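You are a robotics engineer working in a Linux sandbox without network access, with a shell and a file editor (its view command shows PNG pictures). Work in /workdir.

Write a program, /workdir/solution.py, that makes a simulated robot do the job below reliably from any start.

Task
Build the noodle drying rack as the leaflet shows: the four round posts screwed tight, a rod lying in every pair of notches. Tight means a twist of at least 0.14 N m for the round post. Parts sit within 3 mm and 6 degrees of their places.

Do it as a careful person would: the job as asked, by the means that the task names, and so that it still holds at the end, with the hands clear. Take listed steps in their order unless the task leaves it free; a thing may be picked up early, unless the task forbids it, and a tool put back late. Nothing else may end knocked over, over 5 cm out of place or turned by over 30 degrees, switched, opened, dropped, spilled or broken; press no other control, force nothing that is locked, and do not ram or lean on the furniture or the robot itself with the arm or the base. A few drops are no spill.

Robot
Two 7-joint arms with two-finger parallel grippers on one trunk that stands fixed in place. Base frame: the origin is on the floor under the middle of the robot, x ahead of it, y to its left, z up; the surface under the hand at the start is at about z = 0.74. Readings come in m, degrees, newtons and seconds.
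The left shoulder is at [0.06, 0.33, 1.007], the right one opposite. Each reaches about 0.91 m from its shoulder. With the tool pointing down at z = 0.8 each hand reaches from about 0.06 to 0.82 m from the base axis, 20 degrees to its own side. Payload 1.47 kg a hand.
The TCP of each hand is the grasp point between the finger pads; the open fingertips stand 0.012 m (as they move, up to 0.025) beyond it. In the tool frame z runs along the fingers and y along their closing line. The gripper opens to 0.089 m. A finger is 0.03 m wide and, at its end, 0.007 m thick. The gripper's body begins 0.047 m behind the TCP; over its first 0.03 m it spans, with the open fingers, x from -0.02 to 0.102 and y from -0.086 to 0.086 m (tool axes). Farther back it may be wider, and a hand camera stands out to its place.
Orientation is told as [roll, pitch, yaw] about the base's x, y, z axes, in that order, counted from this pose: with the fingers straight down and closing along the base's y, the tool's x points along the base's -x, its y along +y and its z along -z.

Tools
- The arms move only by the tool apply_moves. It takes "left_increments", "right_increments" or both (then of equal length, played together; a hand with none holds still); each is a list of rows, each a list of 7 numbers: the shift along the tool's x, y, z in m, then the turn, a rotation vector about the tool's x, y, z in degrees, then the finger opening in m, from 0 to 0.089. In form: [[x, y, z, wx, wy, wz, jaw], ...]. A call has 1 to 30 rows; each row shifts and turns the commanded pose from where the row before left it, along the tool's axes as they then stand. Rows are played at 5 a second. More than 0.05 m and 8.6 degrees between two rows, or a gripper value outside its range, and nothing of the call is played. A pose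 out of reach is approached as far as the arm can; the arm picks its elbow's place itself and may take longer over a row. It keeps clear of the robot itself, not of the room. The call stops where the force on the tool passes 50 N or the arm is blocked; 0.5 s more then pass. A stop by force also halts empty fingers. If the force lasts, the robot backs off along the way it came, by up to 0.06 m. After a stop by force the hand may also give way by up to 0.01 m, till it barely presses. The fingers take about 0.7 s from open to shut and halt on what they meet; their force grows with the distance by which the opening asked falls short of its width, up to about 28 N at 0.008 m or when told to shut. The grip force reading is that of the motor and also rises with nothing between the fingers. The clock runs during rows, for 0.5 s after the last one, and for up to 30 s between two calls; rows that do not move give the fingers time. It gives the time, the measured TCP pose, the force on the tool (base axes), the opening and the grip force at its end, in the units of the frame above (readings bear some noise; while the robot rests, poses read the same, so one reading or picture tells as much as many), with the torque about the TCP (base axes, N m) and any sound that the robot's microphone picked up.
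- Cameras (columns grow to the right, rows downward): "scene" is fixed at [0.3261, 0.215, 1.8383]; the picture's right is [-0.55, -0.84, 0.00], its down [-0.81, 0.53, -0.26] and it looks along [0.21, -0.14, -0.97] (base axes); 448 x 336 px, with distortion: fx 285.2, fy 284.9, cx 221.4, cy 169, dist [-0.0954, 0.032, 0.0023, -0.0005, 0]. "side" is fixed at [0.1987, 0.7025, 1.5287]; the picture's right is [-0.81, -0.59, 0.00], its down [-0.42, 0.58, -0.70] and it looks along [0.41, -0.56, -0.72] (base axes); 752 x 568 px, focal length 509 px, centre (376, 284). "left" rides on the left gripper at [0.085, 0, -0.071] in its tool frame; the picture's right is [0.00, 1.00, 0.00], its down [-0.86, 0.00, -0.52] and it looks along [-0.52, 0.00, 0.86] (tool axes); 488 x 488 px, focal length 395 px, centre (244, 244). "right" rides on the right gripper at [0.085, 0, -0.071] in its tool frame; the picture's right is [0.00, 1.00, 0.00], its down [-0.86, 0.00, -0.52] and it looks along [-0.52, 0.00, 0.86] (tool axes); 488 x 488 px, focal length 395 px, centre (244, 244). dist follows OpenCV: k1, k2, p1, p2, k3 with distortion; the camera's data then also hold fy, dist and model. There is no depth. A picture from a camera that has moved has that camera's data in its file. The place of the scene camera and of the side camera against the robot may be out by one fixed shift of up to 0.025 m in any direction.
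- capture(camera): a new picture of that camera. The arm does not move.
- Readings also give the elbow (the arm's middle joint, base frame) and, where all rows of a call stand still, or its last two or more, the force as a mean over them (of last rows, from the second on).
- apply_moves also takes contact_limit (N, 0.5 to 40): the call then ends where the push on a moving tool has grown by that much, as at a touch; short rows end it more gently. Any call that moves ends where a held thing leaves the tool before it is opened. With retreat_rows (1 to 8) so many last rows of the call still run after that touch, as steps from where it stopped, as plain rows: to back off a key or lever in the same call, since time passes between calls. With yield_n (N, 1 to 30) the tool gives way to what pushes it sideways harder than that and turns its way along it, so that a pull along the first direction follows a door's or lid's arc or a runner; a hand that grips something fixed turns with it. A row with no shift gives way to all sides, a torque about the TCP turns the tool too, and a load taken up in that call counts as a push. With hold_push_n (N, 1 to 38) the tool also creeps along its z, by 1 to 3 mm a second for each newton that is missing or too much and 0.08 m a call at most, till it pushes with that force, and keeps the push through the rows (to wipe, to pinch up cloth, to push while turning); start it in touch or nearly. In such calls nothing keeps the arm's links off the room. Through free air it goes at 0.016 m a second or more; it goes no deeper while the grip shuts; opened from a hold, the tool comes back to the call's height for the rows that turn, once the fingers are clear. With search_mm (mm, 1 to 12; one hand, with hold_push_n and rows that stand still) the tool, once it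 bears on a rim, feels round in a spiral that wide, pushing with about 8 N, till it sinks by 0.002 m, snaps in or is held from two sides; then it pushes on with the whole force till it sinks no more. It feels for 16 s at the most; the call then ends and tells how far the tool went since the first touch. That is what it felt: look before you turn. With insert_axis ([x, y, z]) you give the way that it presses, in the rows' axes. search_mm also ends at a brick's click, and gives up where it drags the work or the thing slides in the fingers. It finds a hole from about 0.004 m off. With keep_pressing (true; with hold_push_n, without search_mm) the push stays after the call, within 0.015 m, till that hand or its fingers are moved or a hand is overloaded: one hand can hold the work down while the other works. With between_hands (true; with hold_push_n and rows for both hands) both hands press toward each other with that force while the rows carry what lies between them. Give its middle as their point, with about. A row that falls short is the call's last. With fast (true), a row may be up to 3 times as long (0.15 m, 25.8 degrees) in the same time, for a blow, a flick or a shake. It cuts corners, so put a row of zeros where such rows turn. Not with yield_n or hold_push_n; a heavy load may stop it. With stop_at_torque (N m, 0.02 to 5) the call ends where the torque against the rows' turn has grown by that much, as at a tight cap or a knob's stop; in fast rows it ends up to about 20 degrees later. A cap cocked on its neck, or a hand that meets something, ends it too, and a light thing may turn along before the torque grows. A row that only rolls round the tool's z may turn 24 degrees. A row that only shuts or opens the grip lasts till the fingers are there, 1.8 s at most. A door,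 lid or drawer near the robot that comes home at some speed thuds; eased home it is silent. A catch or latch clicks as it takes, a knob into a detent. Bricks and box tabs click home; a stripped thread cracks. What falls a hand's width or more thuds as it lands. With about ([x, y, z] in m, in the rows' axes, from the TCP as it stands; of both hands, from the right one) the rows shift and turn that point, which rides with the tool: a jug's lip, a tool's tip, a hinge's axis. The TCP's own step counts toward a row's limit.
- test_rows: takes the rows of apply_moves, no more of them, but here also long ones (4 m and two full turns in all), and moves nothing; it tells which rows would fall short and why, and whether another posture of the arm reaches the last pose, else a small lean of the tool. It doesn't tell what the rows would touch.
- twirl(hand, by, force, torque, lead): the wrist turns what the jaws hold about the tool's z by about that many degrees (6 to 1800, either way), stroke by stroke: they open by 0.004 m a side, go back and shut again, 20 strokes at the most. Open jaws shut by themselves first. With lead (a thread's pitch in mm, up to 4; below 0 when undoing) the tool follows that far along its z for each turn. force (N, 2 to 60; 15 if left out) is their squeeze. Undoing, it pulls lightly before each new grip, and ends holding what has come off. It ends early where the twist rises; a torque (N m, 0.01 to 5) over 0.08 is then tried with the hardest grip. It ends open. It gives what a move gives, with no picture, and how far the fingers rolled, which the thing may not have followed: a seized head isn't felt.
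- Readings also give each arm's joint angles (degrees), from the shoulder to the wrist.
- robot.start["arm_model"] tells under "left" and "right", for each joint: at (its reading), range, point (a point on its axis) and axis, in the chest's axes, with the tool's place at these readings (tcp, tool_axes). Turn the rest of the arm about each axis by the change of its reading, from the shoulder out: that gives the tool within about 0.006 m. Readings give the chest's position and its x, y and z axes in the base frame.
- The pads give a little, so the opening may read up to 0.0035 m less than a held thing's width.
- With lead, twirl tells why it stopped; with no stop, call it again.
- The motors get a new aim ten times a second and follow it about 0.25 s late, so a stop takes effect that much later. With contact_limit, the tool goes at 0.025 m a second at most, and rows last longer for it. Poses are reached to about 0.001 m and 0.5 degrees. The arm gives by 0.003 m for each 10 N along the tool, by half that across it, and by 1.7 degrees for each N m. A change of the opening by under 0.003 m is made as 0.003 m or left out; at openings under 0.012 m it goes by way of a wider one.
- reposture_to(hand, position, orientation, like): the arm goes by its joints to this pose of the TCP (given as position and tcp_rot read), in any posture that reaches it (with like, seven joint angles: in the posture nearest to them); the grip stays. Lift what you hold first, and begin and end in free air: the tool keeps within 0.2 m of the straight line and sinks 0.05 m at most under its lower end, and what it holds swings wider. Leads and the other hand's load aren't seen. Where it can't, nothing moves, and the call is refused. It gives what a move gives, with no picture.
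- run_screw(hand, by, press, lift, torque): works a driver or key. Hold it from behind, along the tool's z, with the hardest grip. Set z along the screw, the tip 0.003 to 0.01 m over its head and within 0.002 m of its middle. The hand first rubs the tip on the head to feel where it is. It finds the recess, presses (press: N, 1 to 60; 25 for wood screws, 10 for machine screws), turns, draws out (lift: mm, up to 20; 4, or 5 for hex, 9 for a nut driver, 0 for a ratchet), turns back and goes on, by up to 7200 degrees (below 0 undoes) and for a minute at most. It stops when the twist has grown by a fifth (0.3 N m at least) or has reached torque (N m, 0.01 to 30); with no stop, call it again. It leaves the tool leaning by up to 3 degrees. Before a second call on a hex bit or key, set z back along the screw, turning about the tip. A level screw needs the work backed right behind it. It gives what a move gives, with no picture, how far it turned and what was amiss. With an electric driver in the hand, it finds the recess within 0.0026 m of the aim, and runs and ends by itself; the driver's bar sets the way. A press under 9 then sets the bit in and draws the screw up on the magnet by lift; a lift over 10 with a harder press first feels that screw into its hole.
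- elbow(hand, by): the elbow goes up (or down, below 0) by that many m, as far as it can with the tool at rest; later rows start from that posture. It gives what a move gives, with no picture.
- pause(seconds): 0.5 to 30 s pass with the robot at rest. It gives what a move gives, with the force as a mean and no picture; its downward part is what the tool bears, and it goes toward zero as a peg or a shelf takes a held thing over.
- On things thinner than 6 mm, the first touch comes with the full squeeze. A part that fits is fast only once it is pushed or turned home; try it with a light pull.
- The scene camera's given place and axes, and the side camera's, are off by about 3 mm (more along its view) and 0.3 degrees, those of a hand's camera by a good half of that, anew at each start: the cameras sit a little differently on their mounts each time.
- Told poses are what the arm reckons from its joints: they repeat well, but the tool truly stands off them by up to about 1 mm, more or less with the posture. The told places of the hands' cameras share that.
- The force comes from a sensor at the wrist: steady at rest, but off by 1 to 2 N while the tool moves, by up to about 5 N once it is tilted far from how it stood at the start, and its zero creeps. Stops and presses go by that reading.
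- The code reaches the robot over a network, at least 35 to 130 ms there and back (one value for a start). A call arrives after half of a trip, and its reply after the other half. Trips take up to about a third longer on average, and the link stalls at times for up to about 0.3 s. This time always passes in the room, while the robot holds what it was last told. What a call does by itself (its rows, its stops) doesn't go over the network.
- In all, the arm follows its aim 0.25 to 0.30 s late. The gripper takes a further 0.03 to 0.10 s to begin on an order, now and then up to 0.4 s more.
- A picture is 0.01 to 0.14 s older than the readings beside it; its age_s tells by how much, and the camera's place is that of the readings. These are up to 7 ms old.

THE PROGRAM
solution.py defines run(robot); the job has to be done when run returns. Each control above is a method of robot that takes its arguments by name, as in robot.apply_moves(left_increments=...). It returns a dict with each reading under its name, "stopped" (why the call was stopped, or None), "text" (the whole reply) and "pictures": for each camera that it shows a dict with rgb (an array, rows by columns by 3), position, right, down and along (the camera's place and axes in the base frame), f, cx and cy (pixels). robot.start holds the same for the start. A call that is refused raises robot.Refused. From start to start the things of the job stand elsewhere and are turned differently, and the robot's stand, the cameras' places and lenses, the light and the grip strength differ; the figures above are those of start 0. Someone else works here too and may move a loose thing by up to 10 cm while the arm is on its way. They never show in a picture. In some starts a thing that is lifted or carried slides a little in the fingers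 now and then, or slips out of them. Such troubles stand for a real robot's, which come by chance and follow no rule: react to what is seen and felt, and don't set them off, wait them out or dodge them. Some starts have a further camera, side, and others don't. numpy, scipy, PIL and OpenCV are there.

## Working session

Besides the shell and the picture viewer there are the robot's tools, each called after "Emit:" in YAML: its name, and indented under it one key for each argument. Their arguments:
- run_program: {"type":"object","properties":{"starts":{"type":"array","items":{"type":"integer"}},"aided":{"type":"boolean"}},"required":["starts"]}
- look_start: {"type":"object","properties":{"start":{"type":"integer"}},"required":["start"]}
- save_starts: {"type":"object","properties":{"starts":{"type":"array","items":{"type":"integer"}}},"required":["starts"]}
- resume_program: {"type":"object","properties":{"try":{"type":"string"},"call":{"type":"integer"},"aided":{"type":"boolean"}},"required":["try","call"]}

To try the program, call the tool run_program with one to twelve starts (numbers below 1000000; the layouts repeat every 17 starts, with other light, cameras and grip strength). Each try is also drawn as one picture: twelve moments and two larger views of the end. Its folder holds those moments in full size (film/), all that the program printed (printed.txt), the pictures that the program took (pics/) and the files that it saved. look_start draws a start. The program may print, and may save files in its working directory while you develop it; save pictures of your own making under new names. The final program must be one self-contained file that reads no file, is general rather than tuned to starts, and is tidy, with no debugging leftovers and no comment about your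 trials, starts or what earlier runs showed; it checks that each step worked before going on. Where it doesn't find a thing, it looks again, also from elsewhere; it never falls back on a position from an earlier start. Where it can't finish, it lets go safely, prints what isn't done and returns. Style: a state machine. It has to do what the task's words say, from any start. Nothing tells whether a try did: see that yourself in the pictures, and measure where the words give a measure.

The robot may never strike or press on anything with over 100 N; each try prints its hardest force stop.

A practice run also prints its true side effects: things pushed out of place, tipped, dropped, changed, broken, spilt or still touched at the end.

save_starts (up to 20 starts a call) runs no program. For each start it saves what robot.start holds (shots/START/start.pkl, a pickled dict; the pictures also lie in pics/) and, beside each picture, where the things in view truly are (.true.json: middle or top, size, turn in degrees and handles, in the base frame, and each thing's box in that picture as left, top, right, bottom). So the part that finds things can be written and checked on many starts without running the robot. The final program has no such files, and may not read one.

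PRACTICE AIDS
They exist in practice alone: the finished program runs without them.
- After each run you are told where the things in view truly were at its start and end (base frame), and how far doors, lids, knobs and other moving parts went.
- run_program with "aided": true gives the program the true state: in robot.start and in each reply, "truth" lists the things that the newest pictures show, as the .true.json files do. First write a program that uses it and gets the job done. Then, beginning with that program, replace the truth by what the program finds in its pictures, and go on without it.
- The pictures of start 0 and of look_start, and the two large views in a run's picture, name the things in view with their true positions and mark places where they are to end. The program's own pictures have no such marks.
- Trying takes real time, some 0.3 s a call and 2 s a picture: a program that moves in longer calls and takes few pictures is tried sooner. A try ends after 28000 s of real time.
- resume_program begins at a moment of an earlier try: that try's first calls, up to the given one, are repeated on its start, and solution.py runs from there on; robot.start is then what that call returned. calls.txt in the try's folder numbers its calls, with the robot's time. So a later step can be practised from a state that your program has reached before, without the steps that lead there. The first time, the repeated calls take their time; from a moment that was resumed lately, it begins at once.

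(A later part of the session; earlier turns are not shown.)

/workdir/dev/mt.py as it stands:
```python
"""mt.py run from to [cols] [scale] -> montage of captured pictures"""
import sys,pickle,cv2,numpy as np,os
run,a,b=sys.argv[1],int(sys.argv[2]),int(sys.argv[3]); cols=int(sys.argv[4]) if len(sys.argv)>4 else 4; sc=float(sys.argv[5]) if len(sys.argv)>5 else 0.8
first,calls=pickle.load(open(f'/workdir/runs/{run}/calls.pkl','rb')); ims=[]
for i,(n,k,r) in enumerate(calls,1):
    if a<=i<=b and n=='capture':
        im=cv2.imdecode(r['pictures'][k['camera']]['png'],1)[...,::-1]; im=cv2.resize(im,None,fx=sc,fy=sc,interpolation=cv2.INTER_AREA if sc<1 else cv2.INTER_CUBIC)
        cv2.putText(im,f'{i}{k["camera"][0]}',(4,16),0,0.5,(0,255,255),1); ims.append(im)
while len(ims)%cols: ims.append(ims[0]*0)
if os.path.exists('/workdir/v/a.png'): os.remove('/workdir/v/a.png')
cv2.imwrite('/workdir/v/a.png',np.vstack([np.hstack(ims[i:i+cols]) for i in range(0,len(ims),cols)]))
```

View /workdir/v/a.png

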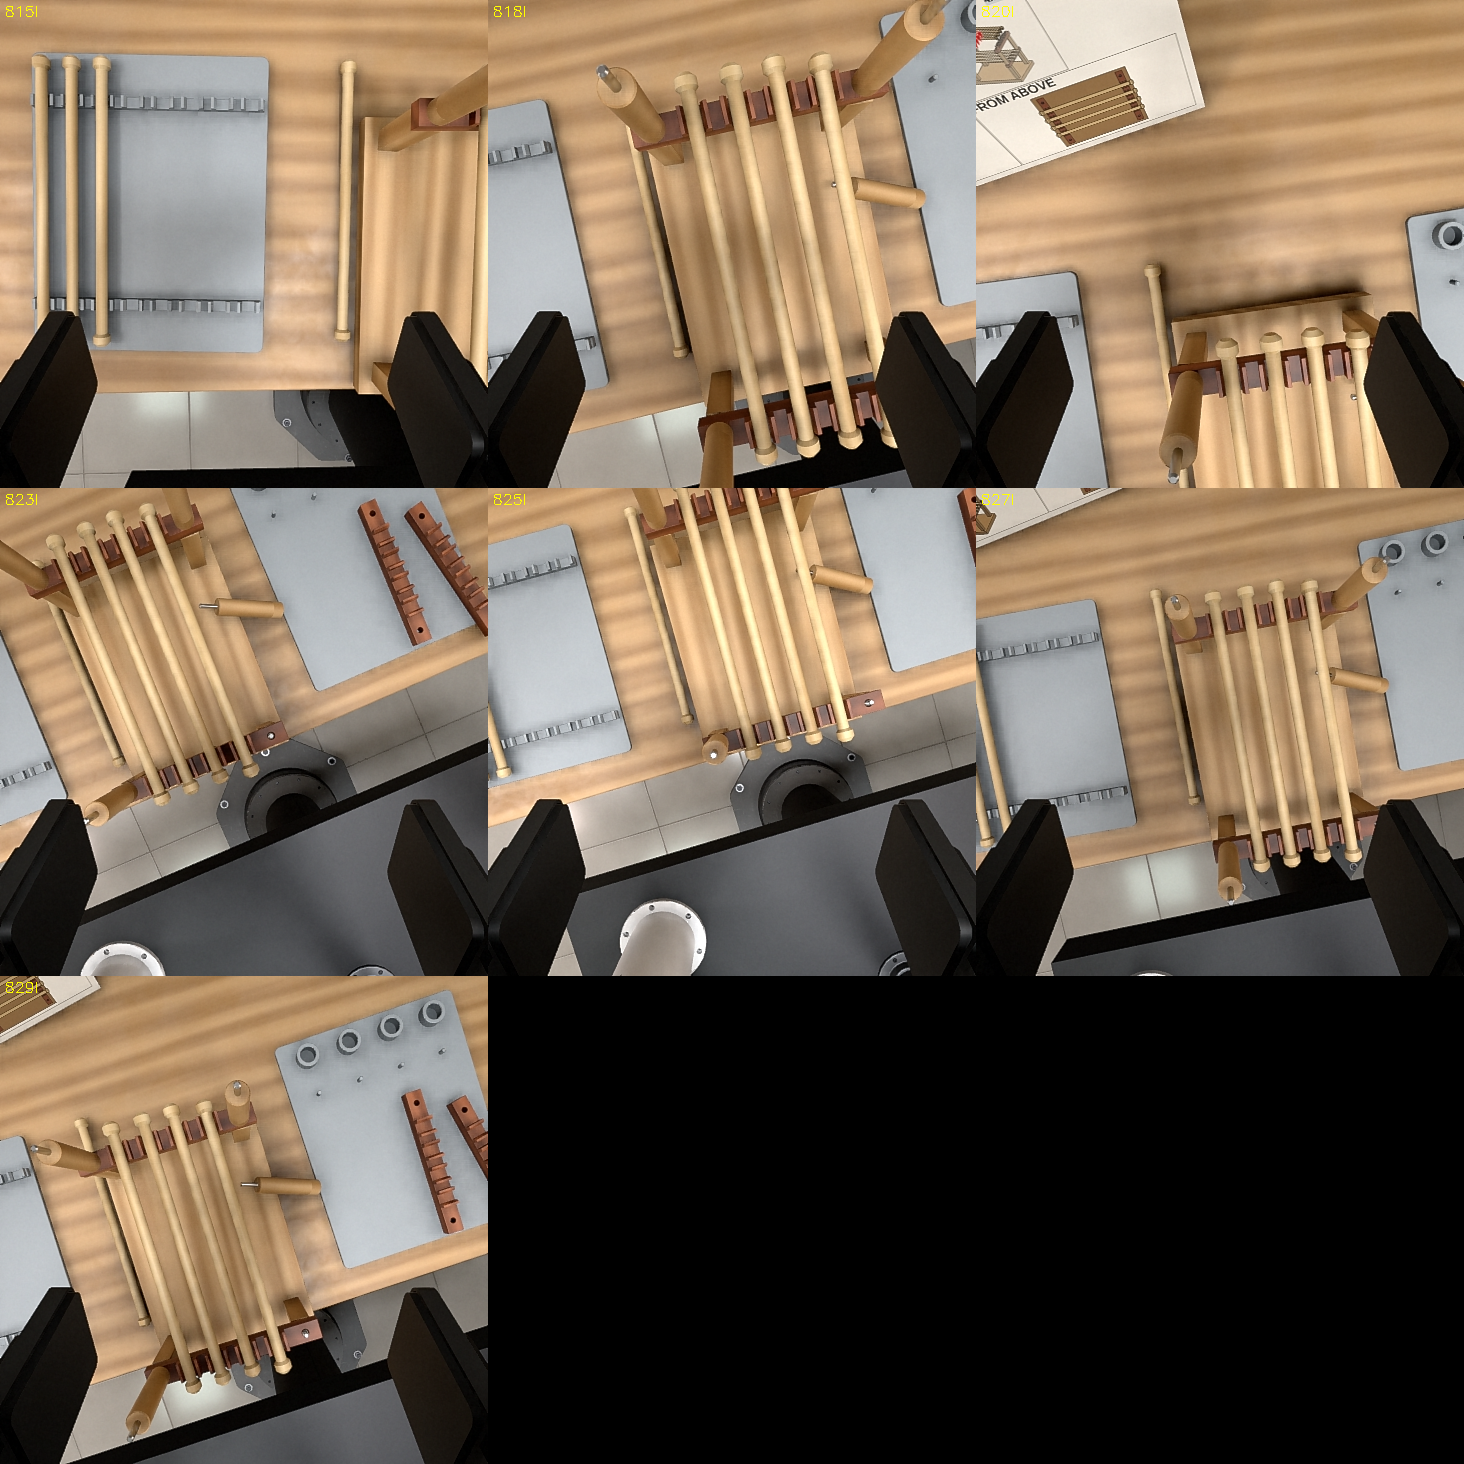

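```bash
cd /workdir && for r in 016_start0 017_start103 017_start111 022_start114 022_start116 022_start118 022_start129 023_start10; do echo "== $r"; grep -n "slipped out" runs/$r/log.txt | cut -d: -f1 | while read n; do sed -n "1,${n}p" runs/$r/log.txt | grep -v "fit " | tail -9 | head -7 | cut -c1-230 | sed 's/  */ /g' | grep -v "RECOVER\|PRINT\|GRASP"; echo; done; done 2>&1 | cut -c1-210 | head -90
```

```text
== 016_start0
 133 268.2 capture right
 134 269.4 r 1 p [0.6424, -0.3688, 0.8555] [0.0, -1.0, 180.0] F [-0.3, -0.5, 0.8] T [0.05, -0.03, 0.0] w 0.022 
 135 270.6 r 3 p [0.6417, -0.3687, 0.8898] [0.0, -0.8, -180.0] F [0.1, -0.2, -0.6] T [0.03, 0.01, 0.01] w 0.022 
 135 270.6 CARRY right step 2, square post at [-0.125, 0.085, 0.0] on the base
 136 273.4 r 30 p [0.5907, -0.3159, 1.0093] [0.1, -0.5, -178.9] F [-0.1, -0.2, 0.2] T [0.04, -0.01, 0.0] w 0.0 stopped in row 11 (right hand): the held thing left the tool; the commanded pose is now th ['heard:

 529 939.6 capture right
 530 941.0 r 1 p [0.5864, -0.2496, 0.8409] [-0.2, 15.3, -171.7] F [0.1, 0.0, 0.6] T [0.08, -0.02, 0.01] w 0.0217 
 531 942.2 r 3 p [0.5859, -0.2498, 0.8757] [-0.1, 15.2, -171.7] F [-0.3, -0.5, -0.4] T [0.08, -0.03, 0.02] w 0.0217 
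 531 942.2 CARRY right step 5, round post at [0.125, -0.085, 0.111] on the base
 532 944.5 r 20 p [0.5869, -0.2496, 1.0239] [-0.1, 15.1, -171.8] F [-0.1, -0.1, 0.0] T [0.03, -0.01, -0.01] w 0.0 stopped in row 9 (right hand): the held thing left the tool; the commanded pose is now the ['hea

== 017_start103
 729 1500.5 l 1 p [0.6378, 0.3767, 0.7768] [-0.1, 7.9, -180.0] F [-0.5, -1.8, 1.0] T [-0.12, 0.0, -0.03] w 0.0116 
 730 1501.8 l 3 p [0.6371, 0.3784, 0.8114] [-0.2, 7.9, -179.9] F [0.0, 0.2, -1.0] T [-0.03, -0.04, 0.0] w 0.0116 
 730 1501.8 CARRY left step 7, rod at [0.0, -0.017, 0.228] on the base
 731 1505.8 l 16 p [0.637, 0.3388, 1.0519] [-0.1, 7.9, 178.9] F [-0.2, 0.1, -1.0] T [-0.03, -0.05, 0.01] w 0.0116 
 732 1507.3 l 16 p [0.6373, 0.262, 1.053] [-0.2, 7.9, 176.4] F [-0.2, 0.7, -0.7] T [-0.1, -0.07, -0.01] w 0.0 stopped in row 5 (left hand): the held thing left the tool; the commanded pose is now the ['heard: t

== 017_start111
 814 1610.4 r 1 p [0.531, -0.3455, 0.7805] [1.9, 30.3, -177.5] F [-1.0, 0.5, 0.2] T [-0.09, -0.08, -0.06] w 0.0344 
 815 1611.4 r 1 p [0.5311, -0.3456, 0.7805] [1.9, 30.3, -177.6] F [-0.6, 0.2, 0.1] T [-0.09, -0.08, -0.08] w 0.022 
 816 1612.7 r 3 p [0.5303, -0.3455, 0.8151] [1.9, 30.2, -177.5] F [-0.5, 0.9, -0.6] T [-0.13, -0.02, -0.1] w 0.022 
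 816 1612.7 CARRY right step 6, rail at [0.125, 0.0, 0.206] on the base
 817 1614.4 r 16 p [0.5306, -0.3452, 0.9019] [1.9, 30.3, -177.5] F [-1.0, 0.8, -0.4] T [-0.12, -0.13, -0.09] w 0.0 stopped in row 5 (right hand): the held thing left the tool; the commanded pose is now the 

 924 1814.2 l 1 p [0.6537, 0.3594, 0.777] [0.0, 7.9, -179.8] F [0.4, -0.2, 0.1] T [0.06, 0.08, 0.01] w 0.0116 
 925 1815.4 l 3 p [0.6533, 0.3593, 0.8122] [0.0, 7.9, -179.8] F [0.4, -0.2, -0.2] T [0.06, 0.09, 0.0] w 0.0116 
 925 1815.4 CARRY left step 7, rod at [0.0, -0.051, 0.228] on the base
 926 1820.0 l 19 p [0.6539, 0.2629, 1.0664] [3.5, 7.3, 178.4] F [0.6, 0.1, -0.1] T [0.03, 0.09, -0.01] w 0.0116 
 927 1823.4 l 18 p [0.6497, -0.0097, 1.0673] [14.4, 7.5, 171.6] F [0.5, 0.6, 0.0] T [-0.05, 0.06, -0.04] w 0.0 stopped in row 15 (left hand): the held thing left the tool; the commanded pose is now the 

== 022_start114
 123 253.2 capture right
 124 254.4 r 1 p [0.7413, -0.4196, 0.8558] [0.0, 8.0, -179.8] F [0.2, -0.5, 0.5] T [0.02, 0.02, 0.0] w 0.022 j [ -6 -3 -10] 
 125 255.7 r 3 p [0.7405, -0.4193, 0.8903] [0.0, 8.1, -179.8] F [-0.1, -0.3, -0.6] T [0.03, 0.01, -0.01] w 0.022 j [ -6 -3 -10] 
 125 255.7 CARRY right step 2, square post at [-0.125, 0.085, 0.0] on the base
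 126 258.8 r 17 p [0.6848, -0.3717, 1.0085] [0.0, 8.1, -178.5] F [0.2, -0.3, 0.4] T [0.03, 0.03, 0.0] w 0.0 j [-2 -2 -6] stopped in row 11 (right hand): the held thing left the tool; the commanded pose is now t

 697 1425.3 r 19 p [0.5138, -0.4195, 0.7744] [0.9, -0.1, 180.0] F [-0.1, -0.4, 0.7] T [0.03, 0.0, -0.02] w 0.0353 j [-15 4 -8] {'contact_limit': 4.0} 
 698 1425.3 capture right
 699 1426.6 r 1 p [0.5137, -0.4196, 0.7746] [0.9, 0.0, 179.9] F [0.2, -0.6, 0.7] T [0.02, -0.02, -0.04] w 0.022 j [-15 4 -8] 
 700 1427.9 r 3 p [0.5137, -0.4193, 0.81] [1.0, 0.2, 179.9] F [-0.2, -0.3, 0.7] T [0.01, -0.02, -0.02] w 0.0 j [-15 4 -8] stopped in row 3 (right hand): the held thing left the tool; the commanded pose is now t

== 022_start116
 129 272.7 r 1 p [0.7891, -0.2507, 0.8565] [0.7, 14.9, -179.8] F [0.4, 0.4, 1.2] T [-0.04, 0.1, -0.01] w 0.0221 j [ 2 7 12] 
 130 274.0 r 3 p [0.7891, -0.2498, 0.89] [0.7, 14.8, -179.8] F [0.1, 0.2, 0.0] T [-0.04, 0.03, -0.01] w 0.0221 j [ 2 8 12] 
 130 274.0 CARRY right step 2, square post at [0.125, 0.085, 0.0] on the base
 131 279.2 r 22 p [0.6149, -0.0625, 1.0337] [0.6, 10.1, -135.4] F [0.0, -0.9, -0.5] T [0.12, -0.01, 0.02] w 0.0221 j [ 6 24 -15] 
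 132 281.7 r 22 p [0.4928, 0.0675, 1.0347] [-0.4, 12.4, -104.0] F [-0.3, -0.4, 0.3] T [0.04, -0.05, 0.0] w 0.0 j [ 10 34 -32] stopped in row 10 (right hand): the held thing left the tool; the commanded pose is 

 194 388.1 capture right
 195 389.6 r 1 p [0.7889, -0.3695, 0.8534] [0.3, 15.2, -179.4] F [0.4, 0.3, 0.8] T [-0.05, 0.07, -0.01] w 0.0221 j [-8 8 0] 
 196 390.9 r 3 p [0.7882, -0.3696, 0.8879] [0.3, 15.1, -179.4] F [0.3, 0.2, -0.3] T [-0.03, 0.07, 0.0] w 0.0221 j [-8 8 -1] 
 196 390.9 CARRY right step 2, square post at [0.125, 0.085, 0.0] on the base
 197 393.8 r 22 p [0.7556, -0.3094, 1.0057] [1.1, 13.2, -168.5] F [0.3, -0.3, 1.0] T [0.03, 0.08, 0.02] w 0.0 j [-6 11 -7] stopped in row 11 (right hand): the held thing left the tool; the commanded pose is now

== 022_start118
 648 1237.6 r 1 p [0.7388, -0.4692, 0.842] [-0.1, 8.0, 168.8] F [0.0, 0.5, -0.2] T [-0.06, -0.02, -0.01] w 0.0216 j [-8 -6 -3] 
 649 1238.8 r 3 p [0.7385, -0.469, 0.8765] [-0.1, 8.0, 168.8] F [0.0, 0.4, -0.8] T [-0.06, -0.02, -0.01] w 0.0216 j [-8 -6 -3] 
 649 1238.8 CARRY right step 5, round post at [-0.125, -0.085, 0.111] on the base
 650 1242.7 r 16 p [0.6607, -0.36, 1.0171] [-0.4, 7.8, -179.8] F [0.1, 0.3, -0.2] T [-0.06, -0.01, -0.01] w 0.0216 j [-1 -2 -4] 
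 651 1246.1 r 15 p [0.5061, -0.1451, 1.0165] [-0.1, 7.8, -157.1] F [0.3, 0.3, -0.5] T [-0.04, 0.01, 0.01] w 0.0 j [12 10 -1] stopped in row 14 (right hand): the held thing left the tool; the commanded pose is n

== 022_start129
 161 373.5 capture right
 162 375.0 r 1 p [0.5624, -0.1894, 0.7769] [0.4, 7.9, 179.9] F [0.4, -0.1, 0.6] T [0.0, 0.06, 0.0] w 0.022 j [13 3 23] 
 163 376.3 r 3 p [0.5618, -0.1897, 0.8114] [0.4, 7.8, 179.9] F [0.2, 0.1, -0.2] T [-0.01, 0.06, -0.02] w 0.022 j [13 4 22] 
 163 376.3 CARRY right step 3, rail at [0.125, 0.0, 0.095] on the base
 164 379.6 r 26 p [0.5682, -0.1316, 0.9833] [0.4, 7.8, -178.8] F [0.5, 0.3, 0.5] T [-0.04, 0.09, -0.01] w 0.0 j [16 7 24] stopped in row 14 (right hand): the held thing left the tool; the commanded pose is now 

== 023_start10
 111 227.6 r 3 p [0.7878, -0.3099, 0.8893] [0.3, 14.8, 179.5] F [0.2, 0.4, -1.0] T [-0.1, 0.03, -0.02] w 0.022 j [-9 18 11] 
 111 227.6 CARRY right step 2, square post at [0.125, 0.085, 0.0] on the base
 112 231.5 r 16 p [0.6956, -0.1575, 1.0087] [0.4, 14.9, -179.1] F [-0.3, -0.3, -1.2] T [0.01, -0.04, 0.02] w 0.022 j [ 1 20 24] 
 113 234.4 r 16 p [0.5728, 0.0441, 1.0086] [-0.1, 14.6, -176.2] F [0.3, 0.2, -0.6] T [-0.05, 0.03, 0.01] w 0.0 j [20 24 45] stopped in row 12 (right hand): the held thing left the tool; the commanded pose is no
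 114 234.4 REFUSED apply_moves row 1 steps farther than a row can; nothing moved

 160 312.4 CARRY left step 2, square post at [-0.125, 0.085, 0.0] on the base
 161 314.1 l 5 p [0.5806, -0.0302, 0.9058] [0.0, 0.0, 146.6] F [0.1, -0.3, 0.1] T [0.04, 0.01, 0.0] w 0.022 j [28 10 5] 
 162 315.4 l 4 p [0.5698, -0.0651, 0.9063] [0.0, -0.3, 117.5] F [-0.1, -0.3, 0.5] T [0.06, -0.01, 0.0] w 0.0269 j [ 28 15 -19] 
 163 316.4 l 1 p [0.5699, -0.065, 0.9077] [-0.1, -0.2, 117.5] F [0.4, -0.5, 2.2] T [0.02, -0.06, -0.01] w 0.0053 j [ 28 15 -19] 
```

```bash
cd /workdir && grep -n "DROP\|found \|PRINT\| plan " runs/023_start0/log.txt | sed -n '/DROP round/,$p' | cut -c1-190 | head -50; python3 dev/mt.py 023_start0 1180 1200 3 1; grep -n "DROP\|found \|PRINT\| plan " runs/023_start10/log.txt | sed -n '/slipped/,$p' | cut -c1-190 | head -20
```

```text
1139: 632  1205.4 PRINT DROP round post at [ 0.579  -0.1736  1.0665] edge 0.298
1141: 633  1206.4 PRINT stopped while trying to bring it over its place and look at both: dropped on purpose
1144: 634  1207.4 PRINT a round post slipped out of the fingers
1223: 673  1261.7       found round post [0.7863 0.4253 0.8135] axis [-0.1367  0.029   0.9902] x [0.9906 0.0007 0.1368] 0.59
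1229: 676  1295.3     plan right [ 0.5892 -0.3092  0.8113] cost 3.6 lean [-0.0035 -0.101 ] [-0.0486 -0.0323] grip [0.0001 0.     0.093 ] CARRY
1243: 685  1313.4 PRINT DROP round post at [ 0.4194 -0.1044  1.0166] edge 0.298
1245: 686  1314.4 PRINT stopped while trying to bring it over its place and look at both: dropped on purpose
1248: 687  1315.4 PRINT a round post slipped out of the fingers
1327: 725  1364.7       found round post [ 0.4857 -0.0948  0.7803] axis [0.1409 0.9207 0.364 ] x [-0.0628 -0.3586  0.9314] 0.58
1333: 728  1401.6     plan right [ 0.5892 -0.3692  0.8116] cost 3.7 lean [-0.005  -0.0473] [-0.1265 -0.1244] grip [0.0002 0.     0.093 ] CARRY
1430: 805  1596.2     plan left [0.7852 0.4254 0.8193] cost 4.9 lean [15.0834 -1.3985] [ 6.5029 -2.5725] grip [-0.0096  0.      0.0924] CARRY
1434: 807  1600.5 PRINT a round post is not where it was seen
1512: 844  1651.5       found round post [0.8116 0.2053 0.802 ] axis [-0.1402 -0.0269  0.9898] x [ 0.9901 -0.0011  0.1402] 0.61
1516: 845  1651.5     plan right [0.4603 0.0413 0.883 ] cost 0.7 lean [0. 0.] [0. 0.] grip [0.    0.    0.014] ADJUST
1541: 860  1680.8     plan right [0.4262 0.0388 0.883 ] cost 0.6 lean [0. 0.] [0. 0.] grip [0.    0.    0.014] ADJUST
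1566: 875  1701.2     plan right [0.3922 0.0345 0.883 ] cost 0.6 lean [0. 0.] [0. 0.] grip [0.    0.    0.014] ADJUST
1620: 898  1732.7     plan right [0.4934 0.0467 0.883 ] cost 0.7 lean [0. 0.] [0. 0.] grip [0.    0.    0.014] ADJUST
1677: 924  1772.6     plan left [0.8116 0.2053 0.802 ] cost 6.0 lean [15.4983 -1.0789] [ 7.6672 -1.8256] grip [-0.0108  0.      0.0923] CARRY
1681: 926  1777.3 PRINT a round post is not where it was seen
1763: 963  1827.9       found round post [0.7926 0.247  0.7715] axis [-0.0509  0.998  -0.0371] x [-0.0021  0.0371  0.9993] 0.58
1769: 966  1857.6     plan left [0.7926 0.247  0.7715] cost 18.0 lean [ 15.0196 -37.5367] [-43.9339 -31.7468] grip [0.043  0.     0.0588] CARRY
1775: 969  1866.4 PRINT stopped while trying to take the part: the fingers met something on the way down
1856:1008  1914.5     plan right [ 0.4858 -0.0947  0.7801] cost 8.3 lean [ 6.0224 37.5197] [-7.9116 13.305 ] grip [0.0154 0.     0.0163] PUT_DOWN
1883:1026  1960.1 PRINT a round post is not where it was seen
1957:1064  2014.0       found round post [ 0.6444 -0.0591  0.7534] axis [-0.4773  0.8786 -0.0132] x [-0.006   0.0117  0.9999] 0.63
1961:1065  2014.0     plan left [ 0.5379 -0.0692  0.9413] cost 0.3 lean [-0.146  -0.1555] [-0.146  -0.1555] grip [ 0.0005 -0.      0.093 ] ADJUST
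1980:1076  2053.6     plan left [ 0.3702 -0.0852  0.9411] cost 0.0 lean [-0.138  -0.0807] [-0.138  -0.0807] grip [ 0.0008 -0.      0.093 ] ADJUST
1999:1087  2067.0     plan left [ 0.6444 -0.0591  0.7534] cost 13.8 lean [ 18.1408 -33.3903] [-42.7504 -30.9122] grip [0.0422 0.     0.0535] CARRY
2021:1099  2109.2 PRINT step 5, round post at [0.125, -0.085, 0.111] on the base: it does not go in
2034:1105  2135.3 PRINT step 5, round post at [0.125, -0.085, 0.111] on the base: it does not go in
2051:1118  2158.5     plan left [0.624  0.1047 0.8032] cost 2.1 lean [0.111  0.2036] [ 0.2253 -0.0548] grip [-0.0003  0.      0.093 ] CARRY
2140:1187  2321.3     plan left [0.7969 0.2476 0.7671] cost 15.9 lean [ 15.5827 -37.2927] [ -5.2923 -35.6268] grip [0.0134 0.     0.0372] PUT_DOWN
2146:1190  2329.8 PRINT stopped while trying to take the part: the fingers met something on the way down
2232:1231  2379.9     plan right [0.4942 0.0451 0.883 ] cost 0.7 lean [0. 0.] [0. 0.] grip [0.    0.    0.014] ADJUST
2257:1246  2403.4     plan right [0.4596 0.0476 0.883 ] cost 0.7 lean [0. 0.] [0. 0.] grip [0.    0.    0.014] ADJUST
2315:1272  2443.7     plan left [0.8035 0.2475 0.7651] cost 10.2 lean [ 15.6325 -21.2887] [  2.2196 -24.8886] grip [-0.0497  0.      0.0413] PUT_DOWN
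2321:1275  2450.6 PRINT stopped while trying to take the part: the fingers met something on the way down
2404:1316  2511.9     plan left [0.8002 0.2469 0.7649] cost 21.5 lean [ 15.76  -29.247] [-50.4197 -35.7704] grip [0.0467 0.     0.0492] CARRY
2410:1319  2519.1 PRINT stopped while trying to take the part: the fingers met something on the way down
2497:1361  2581.5     plan left [0.799  0.2476 0.7605] cost 19.0 lean [ 16.0448 -29.0854] [ -1.5643 -30.4991] grip [0.0597 0.     0.0569] PUT_DOWN
2503:1364  2588.8 PRINT stopped while trying to take the part: the fingers met something on the way down
2584:1403  2643.1 PRINT step 5, round post at [0.125, 0.085, 0.111] on the base: no way to get a part there
2656:1441  2700.7       found round post [0.7946 0.4246 0.8118] axis [-0.0428  0.0234  0.9988] x [0.9991 0.0004 0.0428] 0.65
2660:1442  2700.7     plan left [0.7946 0.4246 0.8118] cost 5.2 lean [15.0274 -1.041 ] [11.547  -4.9892] grip [-0.0172  0.      0.0911] CARRY
2664:1444  2716.6 PRINT a round post is not where it was seen
2740:1482  2772.1       found round post [0.7983 0.2163 0.7724] axis [ 0.0666 -0.9977  0.0128] x [-0.0007  0.0128  0.9999] 0.60
2746:1485  2802.6     plan left [0.7983 0.2163 0.7724] cost 13.8 lean [ 15.6813 -29.2921] [ 2.938  32.4283] grip [ 0.0585 -0.     -0.0057] PUT_DOWN
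2752:1488  2811.1 PRINT stopped while trying to take the part: the fingers met something on the way down
2835:1529  2874.2     plan left [0.8032 0.2178 0.7768] cost 7.5 lean [15.4314 -7.0138] [17.8193 -1.1426] grip [-0.066   0.      0.0077] PUT_DOWN
2841:1532  2882.4 PRINT stopped while trying to take the part: the fingers met something on the way down
197: 115   235.7 PRINT a square post slipped out of the fingers
276: 153   281.2       found square post [0.5953 0.014  0.8388] axis [-0.0024  0.0021  1.    ] x [0.9967 0.0808 0.0022] 0.66
280: 154   281.2     plan left [0.5953 0.014  0.8388] cost 0.4 lean [ 0.0104 -0.1281] [-0.0114  0.1281] grip [0.0002 0.     0.093 ] CARRY
293: 162   315.4 PRINT DROP square post at [ 0.5698 -0.0651  0.9063] edge 0.446
295: 163   316.4 PRINT stopped while trying to bring it over its place and look at both: dropped on purpose
298: 164   317.4 PRINT a square post slipped out of the fingers
370: 201   365.5       found square post [ 0.555  -0.1323  0.7528] axis [0.9923 0.1233 0.0093] x [-0.0089 -0.0038  1.    ] 0.78
374: 202   365.5     plan right [ 0.7925 -0.3694  0.8216] cost 5.5 lean [14.9991 -0.1681] [14.7867  1.3391] grip [-0.0202 -0.      0.0904] CARRY
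403: 218   420.8 PRINT step 2, square post at [-0.125, 0.085, 0.0] on the base: no way to get a part there
480: 255   471.7       found square post [ 0.5559 -0.1325  0.7518] axis [0.9912 0.1302 0.0224] x [-0.0223 -0.0024  0.9997] 0.77
483: 255   471.7 PRINT step 2, square post at [-0.125, 0.085, 0.0] on the base: no way to get a part there
554: 292   542.2       found square post [ 0.5551 -0.1323  0.7532] axis [0.9922 0.1248 0.0045] x [-0.0036 -0.007   1.    ] 0.78
557: 292   542.2 PRINT step 2, square post at [-0.125, 0.085, 0.0] on the base: no way to get a part there
634: 329   610.6       found square post [ 0.5561 -0.1322  0.7523] axis [0.9912 0.1302 0.0238] x [-0.0239 -0.0008  0.9997] 0.78
640: 331   638.1 PRINT not done: step 2, square post at [-0.125, 0.085, 0.0] on the base is missing
```

```bash
cd /workdir && grep -n "DROP\|found \|PRINT\| plan \|searched" runs/023_start7/log.txt | sed -n '/DROP rod/,$p' | sed 's/np.float64//g' | cut -c1-190 | head -40; grep -n "capture" runs/023_start7/log.txt | awk '$3>700 && $3<735 {printf "%s ", $2}'
```

```text
523: 283   570.4 PRINT DROP rod at [0.5751 0.0582 1.0163] edge 0.396
525: 284   571.5 PRINT stopped while trying to bring it over its place and look at both: dropped on purpose
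528: 285   572.5 PRINT a rod slipped out of the fingers
608: 323   622.1       searched rod [0.747] 3s []
609: 323   622.1       searched rod [0.744, 0.766, (0.883)] 8s []
610: 323   622.1       searched rod [0.745, 0.766] 41s [(0.53), (0.52)]
611: 323   622.1       found rod [0.5772 0.1195 0.8383] axis [ 0.433  -0.7973 -0.4205] x [ 0.2007 -0.3696  0.9073] 0.53
617: 326   657.9     plan left [0.5772 0.1195 0.8383] cost 2.2 lean [-7.1588 13.1815] [ 0.9633 -9.8221] grip [-0.     0.     0.014] CARRY
637: 339   679.6 PRINT DROP rod at [0.5841 0.0424 1.0254] edge 0.396
639: 340   680.7 PRINT stopped while trying to bring it over its place and look at both: dropped on purpose
642: 341   681.7 PRINT a rod slipped out of the fingers
721: 378   732.1       searched rod [0.747] 3s []
722: 378   732.1       searched rod [0.744, 0.766, (0.883)] 10s []
723: 378   732.1       searched rod [0.745, 0.766] 44s []
724: 378   732.1 PRINT not found: {'rod': 1}
797: 415   814.6       searched rod [0.747] 4s []
798: 415   814.6       searched rod [0.744, 0.766, (0.883)] 11s []
799: 415   814.6       searched rod [0.745, 0.766] 48s []
800: 415   814.6 PRINT not found: {'rod': 1}
880: 453   898.7       searched rod [0.747] 4s []
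881: 453   898.7       searched rod [0.744, 0.766, (0.883)] 13s []
882: 453   898.7       searched rod [0.745, 0.766] 49s []
883: 453   898.7 PRINT not found: {'rod': 1}
884: 453   898.7 PRINT LOST rod
890: 456   934.4     plan left [0.6049 0.2982 0.7624] cost 2.7 lean [  0.0042 -15.    ] [ 0.0102 -0.1046] grip [ 0.     -0.      0.0168] CARRY
923: 477   973.2     plan left [0.605  0.3624 0.7622] cost 3.0 lean [0. 0.] [ 0.0028 -0.0291] grip [0.    0.    0.014] CARRY
956: 498  1012.5     plan left [0.6049 0.3945 0.7621] cost 3.6 lean [-0.  0.] [ 0.0053 -0.0548] grip [0.    0.    0.014] CARRY
990: 520  1053.7     plan left [0.605  0.4265 0.7621] cost 3.6 lean [ 0. -0.] [-0.003  0.031] grip [0.    0.    0.014] CARRY
1053: 552  1110.0     plan left [0.5728 0.1018 0.883 ] cost 0.9 lean [ 0. -0.] [ 0. -0.] grip [0.    0.    0.014] ADJUST
1105: 575  1141.3     plan left [0.5723 0.1063 0.883 ] cost 0.9 lean [ 0. -0.] [ 0. -0.] grip [0.    0.    0.014] ADJUST
1157: 598  1172.5     plan left [0.5724 0.1063 0.883 ] cost 0.9 lean [ 0. -0.] [ 0. -0.] grip [0.    0.    0.014] ADJUST
1209: 621  1201.8     plan left [0.6072 0.1    0.883 ] cost 0.9 lean [ 0. -0.] [ 0. -0.] grip [0.    0.    0.014] ADJUST
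1234: 636  1222.0     plan left [0.5721 0.1074 0.883 ] cost 0.9 lean [ 0. -0.] [ 0. -0.] grip [0.    0.    0.014] ADJUST
1259: 651  1242.9     plan left [0.5393 0.0933 0.883 ] cost 0.8 lean [ 0. -0.] [ 0. -0.] grip [0.    0.    0.014] ADJUST
1284: 666  1263.2     plan left [0.5054 0.0913 0.883 ] cost 0.8 lean [ 0. -0.] [ 0. -0.] grip [0.    0.    0.014] ADJUST
1336: 689  1295.2     plan left [0.6069 0.0992 0.883 ] cost 0.9 lean [ 0. -0.] [ 0. -0.] grip [0.    0.    0.014] ADJUST
1361: 704  1316.6     plan left [0.5393 0.0935 0.883 ] cost 0.8 lean [ 0. -0.] [ 0. -0.] grip [0.    0.    0.014] ADJUST
1386: 719  1336.9     plan left [0.5048 0.0911 0.883 ] cost 0.8 lean [ 0. -0.] [ 0. -0.] grip [0.    0.    0.014] ADJUST
1432: 741  1366.9 PRINT step 4, rod at [0.0, -0.017, 0.117] on the base: not seated
1439: 742  1366.9     plan left [0.5711 0.1106 0.8847] cost 0.9 lean [-0. -0.] [-0.0988  1.0671] grip [0.    0.    0.014] CARRY
355 358 360 362 364 367 369 371 374 376 378 
```

```bash
cd /workdir; ls; wc -l src/*.py; cat build.sh; cat src/a_head.py src/b_parts.py
```

```text
__pycache__
build.sh
dev
final.py
mont.py
pics
runs
shots
solution.py
src
start0
summ.py
summ.txt
v
   108 src/a_head.py
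   206 src/b_parts.py
   150 src/c2_search.py
   198 src/c_vision.py
   193 src/d_arm.py
   350 src/e_scene.py
   316 src/f_plan.py
   553 src/g_states.py
  2074 total
#!/bin/bash
cd /workdir
cat src/a_head.py src/b_parts.py src/c_vision.py src/c2_search.py src/d_arm.py src/e_scene.py src/f_plan.py src/g_states.py > final.py
if [ "$1" = final ]; then cp final.py solution.py; else cat final.py dev/hook.py "$@" > solution.py; fi
python3 -m py_compile solution.py && (python3 -m pyflakes final.py 2>/dev/null; wc -l final.py)
"""Builds the noodle drying rack with two arms and their hand cameras.

The job is a state machine (see Builder).  Parts are found and measured by fitting
edge models to the pictures; each one is picked, carried, set in place by feel and
then checked by eye.  Lengths are in metres, angles in degrees, poses are 4 x 4 matrices.
"""
import contextlib
import enum
import functools
import itertools
from collections import namedtuple

import cv2
import numpy as np
from scipy.spatial.transform import Rotation


# ---------------------------------------------------------------- geometry

X, Y, Z = np.eye(3)
FINGERS_DOWN = np.diag([-1.0, 1.0, -1.0])


def turn(axis, degrees=1.0):
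    """Rotation matrix about `axis`, by its length times `degrees`."""
    return cv2.Rodrigues(np.radians(np.asarray(axis, float) * degrees))[0]


def pose(position=(0, 0, 0), rotation=None):
    result = np.eye(4)
    result[:3, 3] = position
    if rotation is not None:
        result[:3, :3] = rotation
    return result


def inverse(a):
    return pose(-a[:3, :3].T @ a[:3, 3], a[:3, :3].T)


def shifted(a, by):
    result = a.copy()
    result[..., :3, 3] += by
    return result


def turned(a, centre, axis, degrees):
    """Pose `a` turned about a line through `centre`."""
    return pose(centre, turn(axis, degrees)) @ shifted(a, -np.asarray(centre))


def carried(a, points):
    """Points given in frame `a`, expressed in that frame's parent."""
    return np.asarray(points, float) @ a[:3, :3].T + a[:3, 3]


def rotation_vector(rotation):
    return Rotation.from_matrix(rotation).as_rotvec(degrees=True)


def length(v):
    return np.linalg.norm(v, axis=-1)


def unit(v):
    return v / np.maximum(length(v), 1e-12)[..., None]


def wrapped(angle, period=360.0):
    return (angle + period / 2) % period - period / 2


def heading(v):
    return np.degrees(np.arctan2(v[..., 1], v[..., 0]))


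def toward(angle):
    return np.array([np.cos(np.radians(angle)), np.sin(np.radians(angle)), 0.0])


def angle_between(a, b):
    return np.degrees(np.arccos(np.clip(unit(a) @ unit(b), -1.0, 1.0)))


def likeness(poses, to):
    """How much the axes of the poses are like those of `to`: 3 where they are the same."""
    return np.sum(np.asarray(poses)[..., :3, :3] * to[:3, :3], (-2, -1))


def nearest(poses, to):
    return np.argmax(likeness(poses, to))


def hand_rotation(yaw, lean=(0.0, 0.0)):
    """Tool axes for fingers turned by `yaw` and leaning by the horizontal vector `lean`."""
    return turn([lean[1], -lean[0], 0.0]) @ turn(Z, yaw) @ FINGERS_DOWN


def yaw_of(tool):
    """The yaw that `hand_rotation` takes, for one tool pose or a stack of them."""
    across, fingers = tool[..., :3, 0], tool[..., :3, 2]
    return heading(-across - (fingers - Z) * across[..., 2:] / (1.0001 - fingers[..., 2:]))


def lean_of(tool):
    """The lean that `hand_rotation` takes, for one tool pose or a stack of them."""
    return unit(tool[..., :2, 2]) * angle_between(tool[..., :3, 2], -Z)[..., None]


# ---------------------------------------------------------------- the parts

TABLE, TRAY, BASE_TOP = 0.740, 0.748, 0.766
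BASE_HALF = np.array([0.150, 0.110])
HOLES = [(x, y) for x in (-0.125, 0.125) for y in (-0.085, 0.085)]
NOTCHES = (-0.051, -0.017, 0.017, 0.051)
POST, RAIL_BODY, ROD_RADIUS = 0.095, 0.016, 0.006
TENON, STUD, PIN = 0.014, 0.028, 0.024
POST_HALF = 0.01087     # as a post with its eased edges shows in a picture


class Shape:
    """A body made of convex solids, with points along its edges and a chain of balls for clearance."""

    def __init__(self, name):
        self.name = name
        self.solids, self.flanks = [], []
        self.edges, self.balls = np.zeros((0, 4, 3)), np.zeros((0, 4))

    def edge(self, a, b, face, other_face, spacing=0.004):
        count = max(1, round(length(b - a) / spacing))
        samples = [[a + (b - a) * (k + 0.5) / count, unit(b - a), face, other_face] for k in range(count)]
        self.edges = np.concatenate([self.edges, samples])

    def prism(self, profile, half_width, middle=0.0, glued=False):
        """A convex (x, z) polygon drawn out along y; if glued, its first side lies on another solid."""
        corners = np.array([[x, middle, z] for x, z in profile])
        normals = unit(np.cross(np.roll(corners, -1, 0) - corners, Y))
        normals *= np.sign(np.sum(normals * (corners - corners.mean(0)), 1))[:, None]
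        for k, (a, b) in enumerate(zip(corners, np.roll(corners, -1, 0))):
            self.edge(a - half_width * Y, a + half_width * Y, normals[k], normals[k - 1])
            for side in (-1, 1) if k or not glued else ():
                self.edge(a + side * half_width * Y, b + side * half_width * Y, normals[k], side * Y)
        offsets = np.append(np.sum(normals * corners, 1), [half_width + middle, half_width - middle])
        self.solids.append((np.vstack([normals, Y, -Y]), offsets))
        return self

    def box(self, x, y, z):
        profile = [(x[0], z[0]), (x[1], z[0]), (x[1], z[1]), (x[0], z[1])]
        return self.prism(profile, abs(y[1] - y[0]) / 2, (y[0] + y[1]) / 2)

    def ring(self, centre, axis, radius, sides, slopes=(90.0, 90.0)):
        """A round edge between two faces whose normals rise toward `axis` by these angles."""
        across = turn(axis, 180.0 / sides) @ np.roll(axis, 1)
        for k in range(sides):
            out = turn(axis, 360.0 * (k + 0.5) / sides) @ across
            along = np.cross(axis, out) * radius * np.tan(np.pi / sides)
            middle = np.asarray(centre) + radius * out
            faces = [toward(slope)[0] * out + toward(slope)[1] * axis for slope in slopes]
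            self.edge(middle - along, middle + along, *faces, spacing=0.003)
        return self

    def lathe(self, *profile):
        """A convex solid turned about z, from (radius, height) points in rising order."""
        profile = np.array(profile)
        slopes = [-90.0, *(heading(np.diff(profile, axis=0)) - 90.0), 90.0]
        normals, offsets = [-Z, Z], [-profile[0, 1], profile[-1, 1]]
        for (radius, height), below, above in zip(profile, slopes, slopes[1:]):
            self.ring(height * Z, Z, radius, 16 if radius > 0.005 else 6, (below, above))
        for low, high, slope in zip(profile, profile[1:], slopes[1:]):
            out, up, _ = toward(slope)
            normals += [out * toward(angle) + up * Z for angle in range(0, 360, 30)]
            offsets += [0.965 * low[0] * out + low[1] * up] * 12
            count = max(1, round(length(high - low) / 0.004))
            self.flanks += [(*(low + (high - low) * (k + 0.5) / count), out, up) for k in range(count)]
        self.solids.append((np.array(normals), np.array(offsets)))
        return self

    def chain(self, radius, low, high, x=0.0, y=0.0):
        heights = np.linspace(low, high, 1 + int(np.ceil((high - low) / 0.008)))
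        self.balls = np.vstack([self.balls, [[x, y, z, radius] for z in heights]])
        return self

    def outline(self, eye):
        """Points and directions of the edges that face an eye at `eye`."""
        sight = unit(eye - self.edges[:, 0])
        facing = np.einsum("nk,nfk->nf", sight, self.edges[:, 2:]).max(1) > 0.03
        points, directions = [self.edges[facing, 0]], [self.edges[facing, 1]]
        radius, height, out, up = np.reshape(self.flanks, (-1, 4, 1)).transpose(1, 0, 2)
        cosine = (radius * out + (height - eye[2]) * up) / (out * length(eye[:2]) + 1e-9)
        grazed = np.abs(cosine[:, 0]) < 1.0
        for side in (-1, 1):
            ahead = toward(heading(eye))
            rim = cosine * ahead + side * np.sqrt(np.maximum(1 - cosine ** 2, 0.0)) * np.cross(Z, ahead)
            points.append((radius * rim + height * Z)[grazed])
            directions.append((out * Z - up * rim)[grazed])
        return np.concatenate(points), np.concatenate(directions)

    def hides(self, eye, points, margin):
        """Which points lie behind the body, grown by `margin`, as seen from `eye`."""
        hidden = np.zeros(len(points), bool)
        for normals, offsets in self.solids:
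            rate = (points - eye) @ normals.T
            crossing = (offsets + margin - normals @ eye) / np.where(rate == 0, 1e-12, rate)
            enters = np.where(rate < 0, crossing, 0.0).max(1)
            leaves = np.where(rate >= 0, crossing, 1.0).min(1)
            hidden |= enters < np.minimum(leaves, 1.0)
        return hidden


def base_shape():
    """Origin in the middle of the top face, x along the long side."""
    shape = Shape("base").box((-BASE_HALF[0], BASE_HALF[0]), (-BASE_HALF[1], BASE_HALF[1]), (TABLE - BASE_TOP, 0.0))
    for x, y in HOLES:
        shape.ring((x, y, 0.0), Z, 0.00735, 4)
    for x, y in itertools.product((-0.1, 0.0, 0.1), (-0.06, 0.0, 0.06)):
        shape.chain(0.013, -0.013, -0.013, x, y)
    return shape


def square_post_shape():
    """Origin in the middle of the shoulder, z toward the stud."""
    shape = Shape("square post").box((-POST_HALF, POST_HALF), (-POST_HALF, POST_HALF), (0.0, POST))
    shape.box((-0.007, 0.007), (-0.007, 0.007), (-TENON, 0.0)).lathe((0.003, POST), (0.003, POST + STUD - 0.001))
    return shape.chain(0.007, -0.007, 0.0).chain(0.012, 0.011, POST - 0.011).chain(0.003, POST, POST + STUD - 0.003)


def round_post_shape():
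    """Origin in the middle of the threaded end, z toward the pin."""
    shape = Shape("round post").lathe((POST_HALF, 0.001), (POST_HALF, POST - 0.001))
    shape.lathe((0.003, POST), (0.003, POST + PIN - 0.001))
    return shape.chain(0.011, 0.010, POST - 0.010).chain(0.003, POST, POST + PIN - 0.003)


def rail_shape():
    """Origin in the middle of the underside, x toward the teeth, z along the rail."""
    shape = Shape("rail").box((0.0, RAIL_BODY), (-0.011, 0.011), (-0.102, 0.102))
    tooth = [(0.016, 0.007), (0.016, 0.012), (0.025, 0.012), (0.025, 0.009), (0.023, 0.007)]
    for notch, side in itertools.product(NOTCHES, (-1, 1)):
        shape.prism([(x, notch + side * z) for x, z in tooth], 0.011, glued=True)
    for z in (-0.085, 0.085):
        shape.ring((RAIL_BODY, 0, z), X, 0.0041, 10).ring((0, 0, z), -X, 0.0041, 10)
    for y in (-0.003, 0.003):
        shape.chain(0.008, -0.094, 0.094, 0.008, y).chain(0.008, -0.056, 0.056, 0.017, y)
    return shape


def rod_shape():
    """Origin in the middle, z along the rod."""
    head = [(ROD_RADIUS, 0.1418), (0.0085, 0.144), (0.0085, 0.1515), (0.005, 0.155)]
    shape = Shape("rod").lathe((ROD_RADIUS, -0.1418), (ROD_RADIUS, 0.1418)).chain(ROD_RADIUS, -0.140, 0.140)
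    shape.lathe(*head).lathe(*[(radius, -height) for radius, height in reversed(head)])
    return shape.chain(0.0085, -0.148, -0.148).chain(0.0085, 0.148, 0.148)


BASE, SQUARE_POST, ROUND_POST, RAIL, ROD = (
    base_shape(), square_post_shape(), round_post_shape(), rail_shape(), rod_shape())


class Part:
    """A thing of some shape and where it is believed to be."""

    def __init__(self, shape, where):
        self.shape, self.pose = shape, where

    @property
    def middle(self):
        return carried(self.pose, self.shape.balls[:, :3].mean(0))

    def balls(self):
        return np.column_stack([carried(self.pose, self.shape.balls[:, :3]), self.shape.balls[:, 3]])


def finger_tip(opening):
    """How far the fingertips stand beyond the tool point."""
    return np.interp(opening, (0.03, 0.05, 0.07, 0.089), (0.025, 0.023, 0.019, 0.012))


@functools.lru_cache(maxsize=64)
def hand_boxes(opening):
    """The hand as boxes (x, y and z ranges) in the tool frame: fingers first, then links, palm, camera, wrist."""
    inner, tip = opening / 2, finger_tip(opening)
    knuckle = np.interp(opening, (0.0, 0.089), (0.054, 0.086))
    finger = [((-0.015, 0.015), (inner, inner + 0.007), (tip - 0.010, tip)),
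              ((-0.015, 0.015), (inner, inner + 0.012), (tip - 0.040, tip - 0.010)),
              ((-0.015, 0.015), (inner + 0.002, inner + 0.020), (-0.047, tip - 0.040)),
              ((-0.010, 0.010), (inner + 0.012, (inner + 0.020 + knuckle) / 2), (-0.060, tip - 0.050)),
              ((-0.008, 0.008), (inner + 0.012, knuckle), (-0.080, tip - 0.060))]
    boxes = [(x, sorted(side * np.array(y)), z) for x, y, z in finger for side in (-1, 1)]
    return np.array(boxes + [((-0.028, 0.028), (-0.053, 0.053), (-0.080, -0.046)),
                             ((-0.056, 0.040), (-0.053, 0.053), (-0.180, -0.077)),
                             ((0.040, 0.104), (-0.018, 0.018), (-0.120, -0.056)),
                             ((-0.065, 0.065), (-0.065, 0.065), (-0.300, -0.180))])


@functools.lru_cache(maxsize=64)
def hand_corners(opening):
    return np.array([corner for box in hand_boxes(opening) for corner in itertools.product(*box)])


def hand_gap(boxes, tool, balls):
    """The smallest gap between some of the hand's boxes and any of the balls."""
    balls = balls[length(balls[:, :3] - carried(tool, (0, 0, -0.1))) < 0.25]
    local = carried(inverse(tool), balls[:, :3])[:, None]
    gaps = length(np.maximum(np.maximum(boxes[..., 0] - local, local - boxes[..., 1]), 0.0)) - balls[:, 3:]
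    return gaps.min(initial=1.0)


def fingers(tool, opening):
    """The fingers as a part, for what they hide from the camera."""
    shape = Shape("fingers")
    for box in hand_boxes(opening)[:10]:
        shape.solids.append((np.vstack([np.eye(3), -np.eye(3)]), np.concatenate([box[:, 1], -box[:, 0]])))
    return Part(shape, tool)
```

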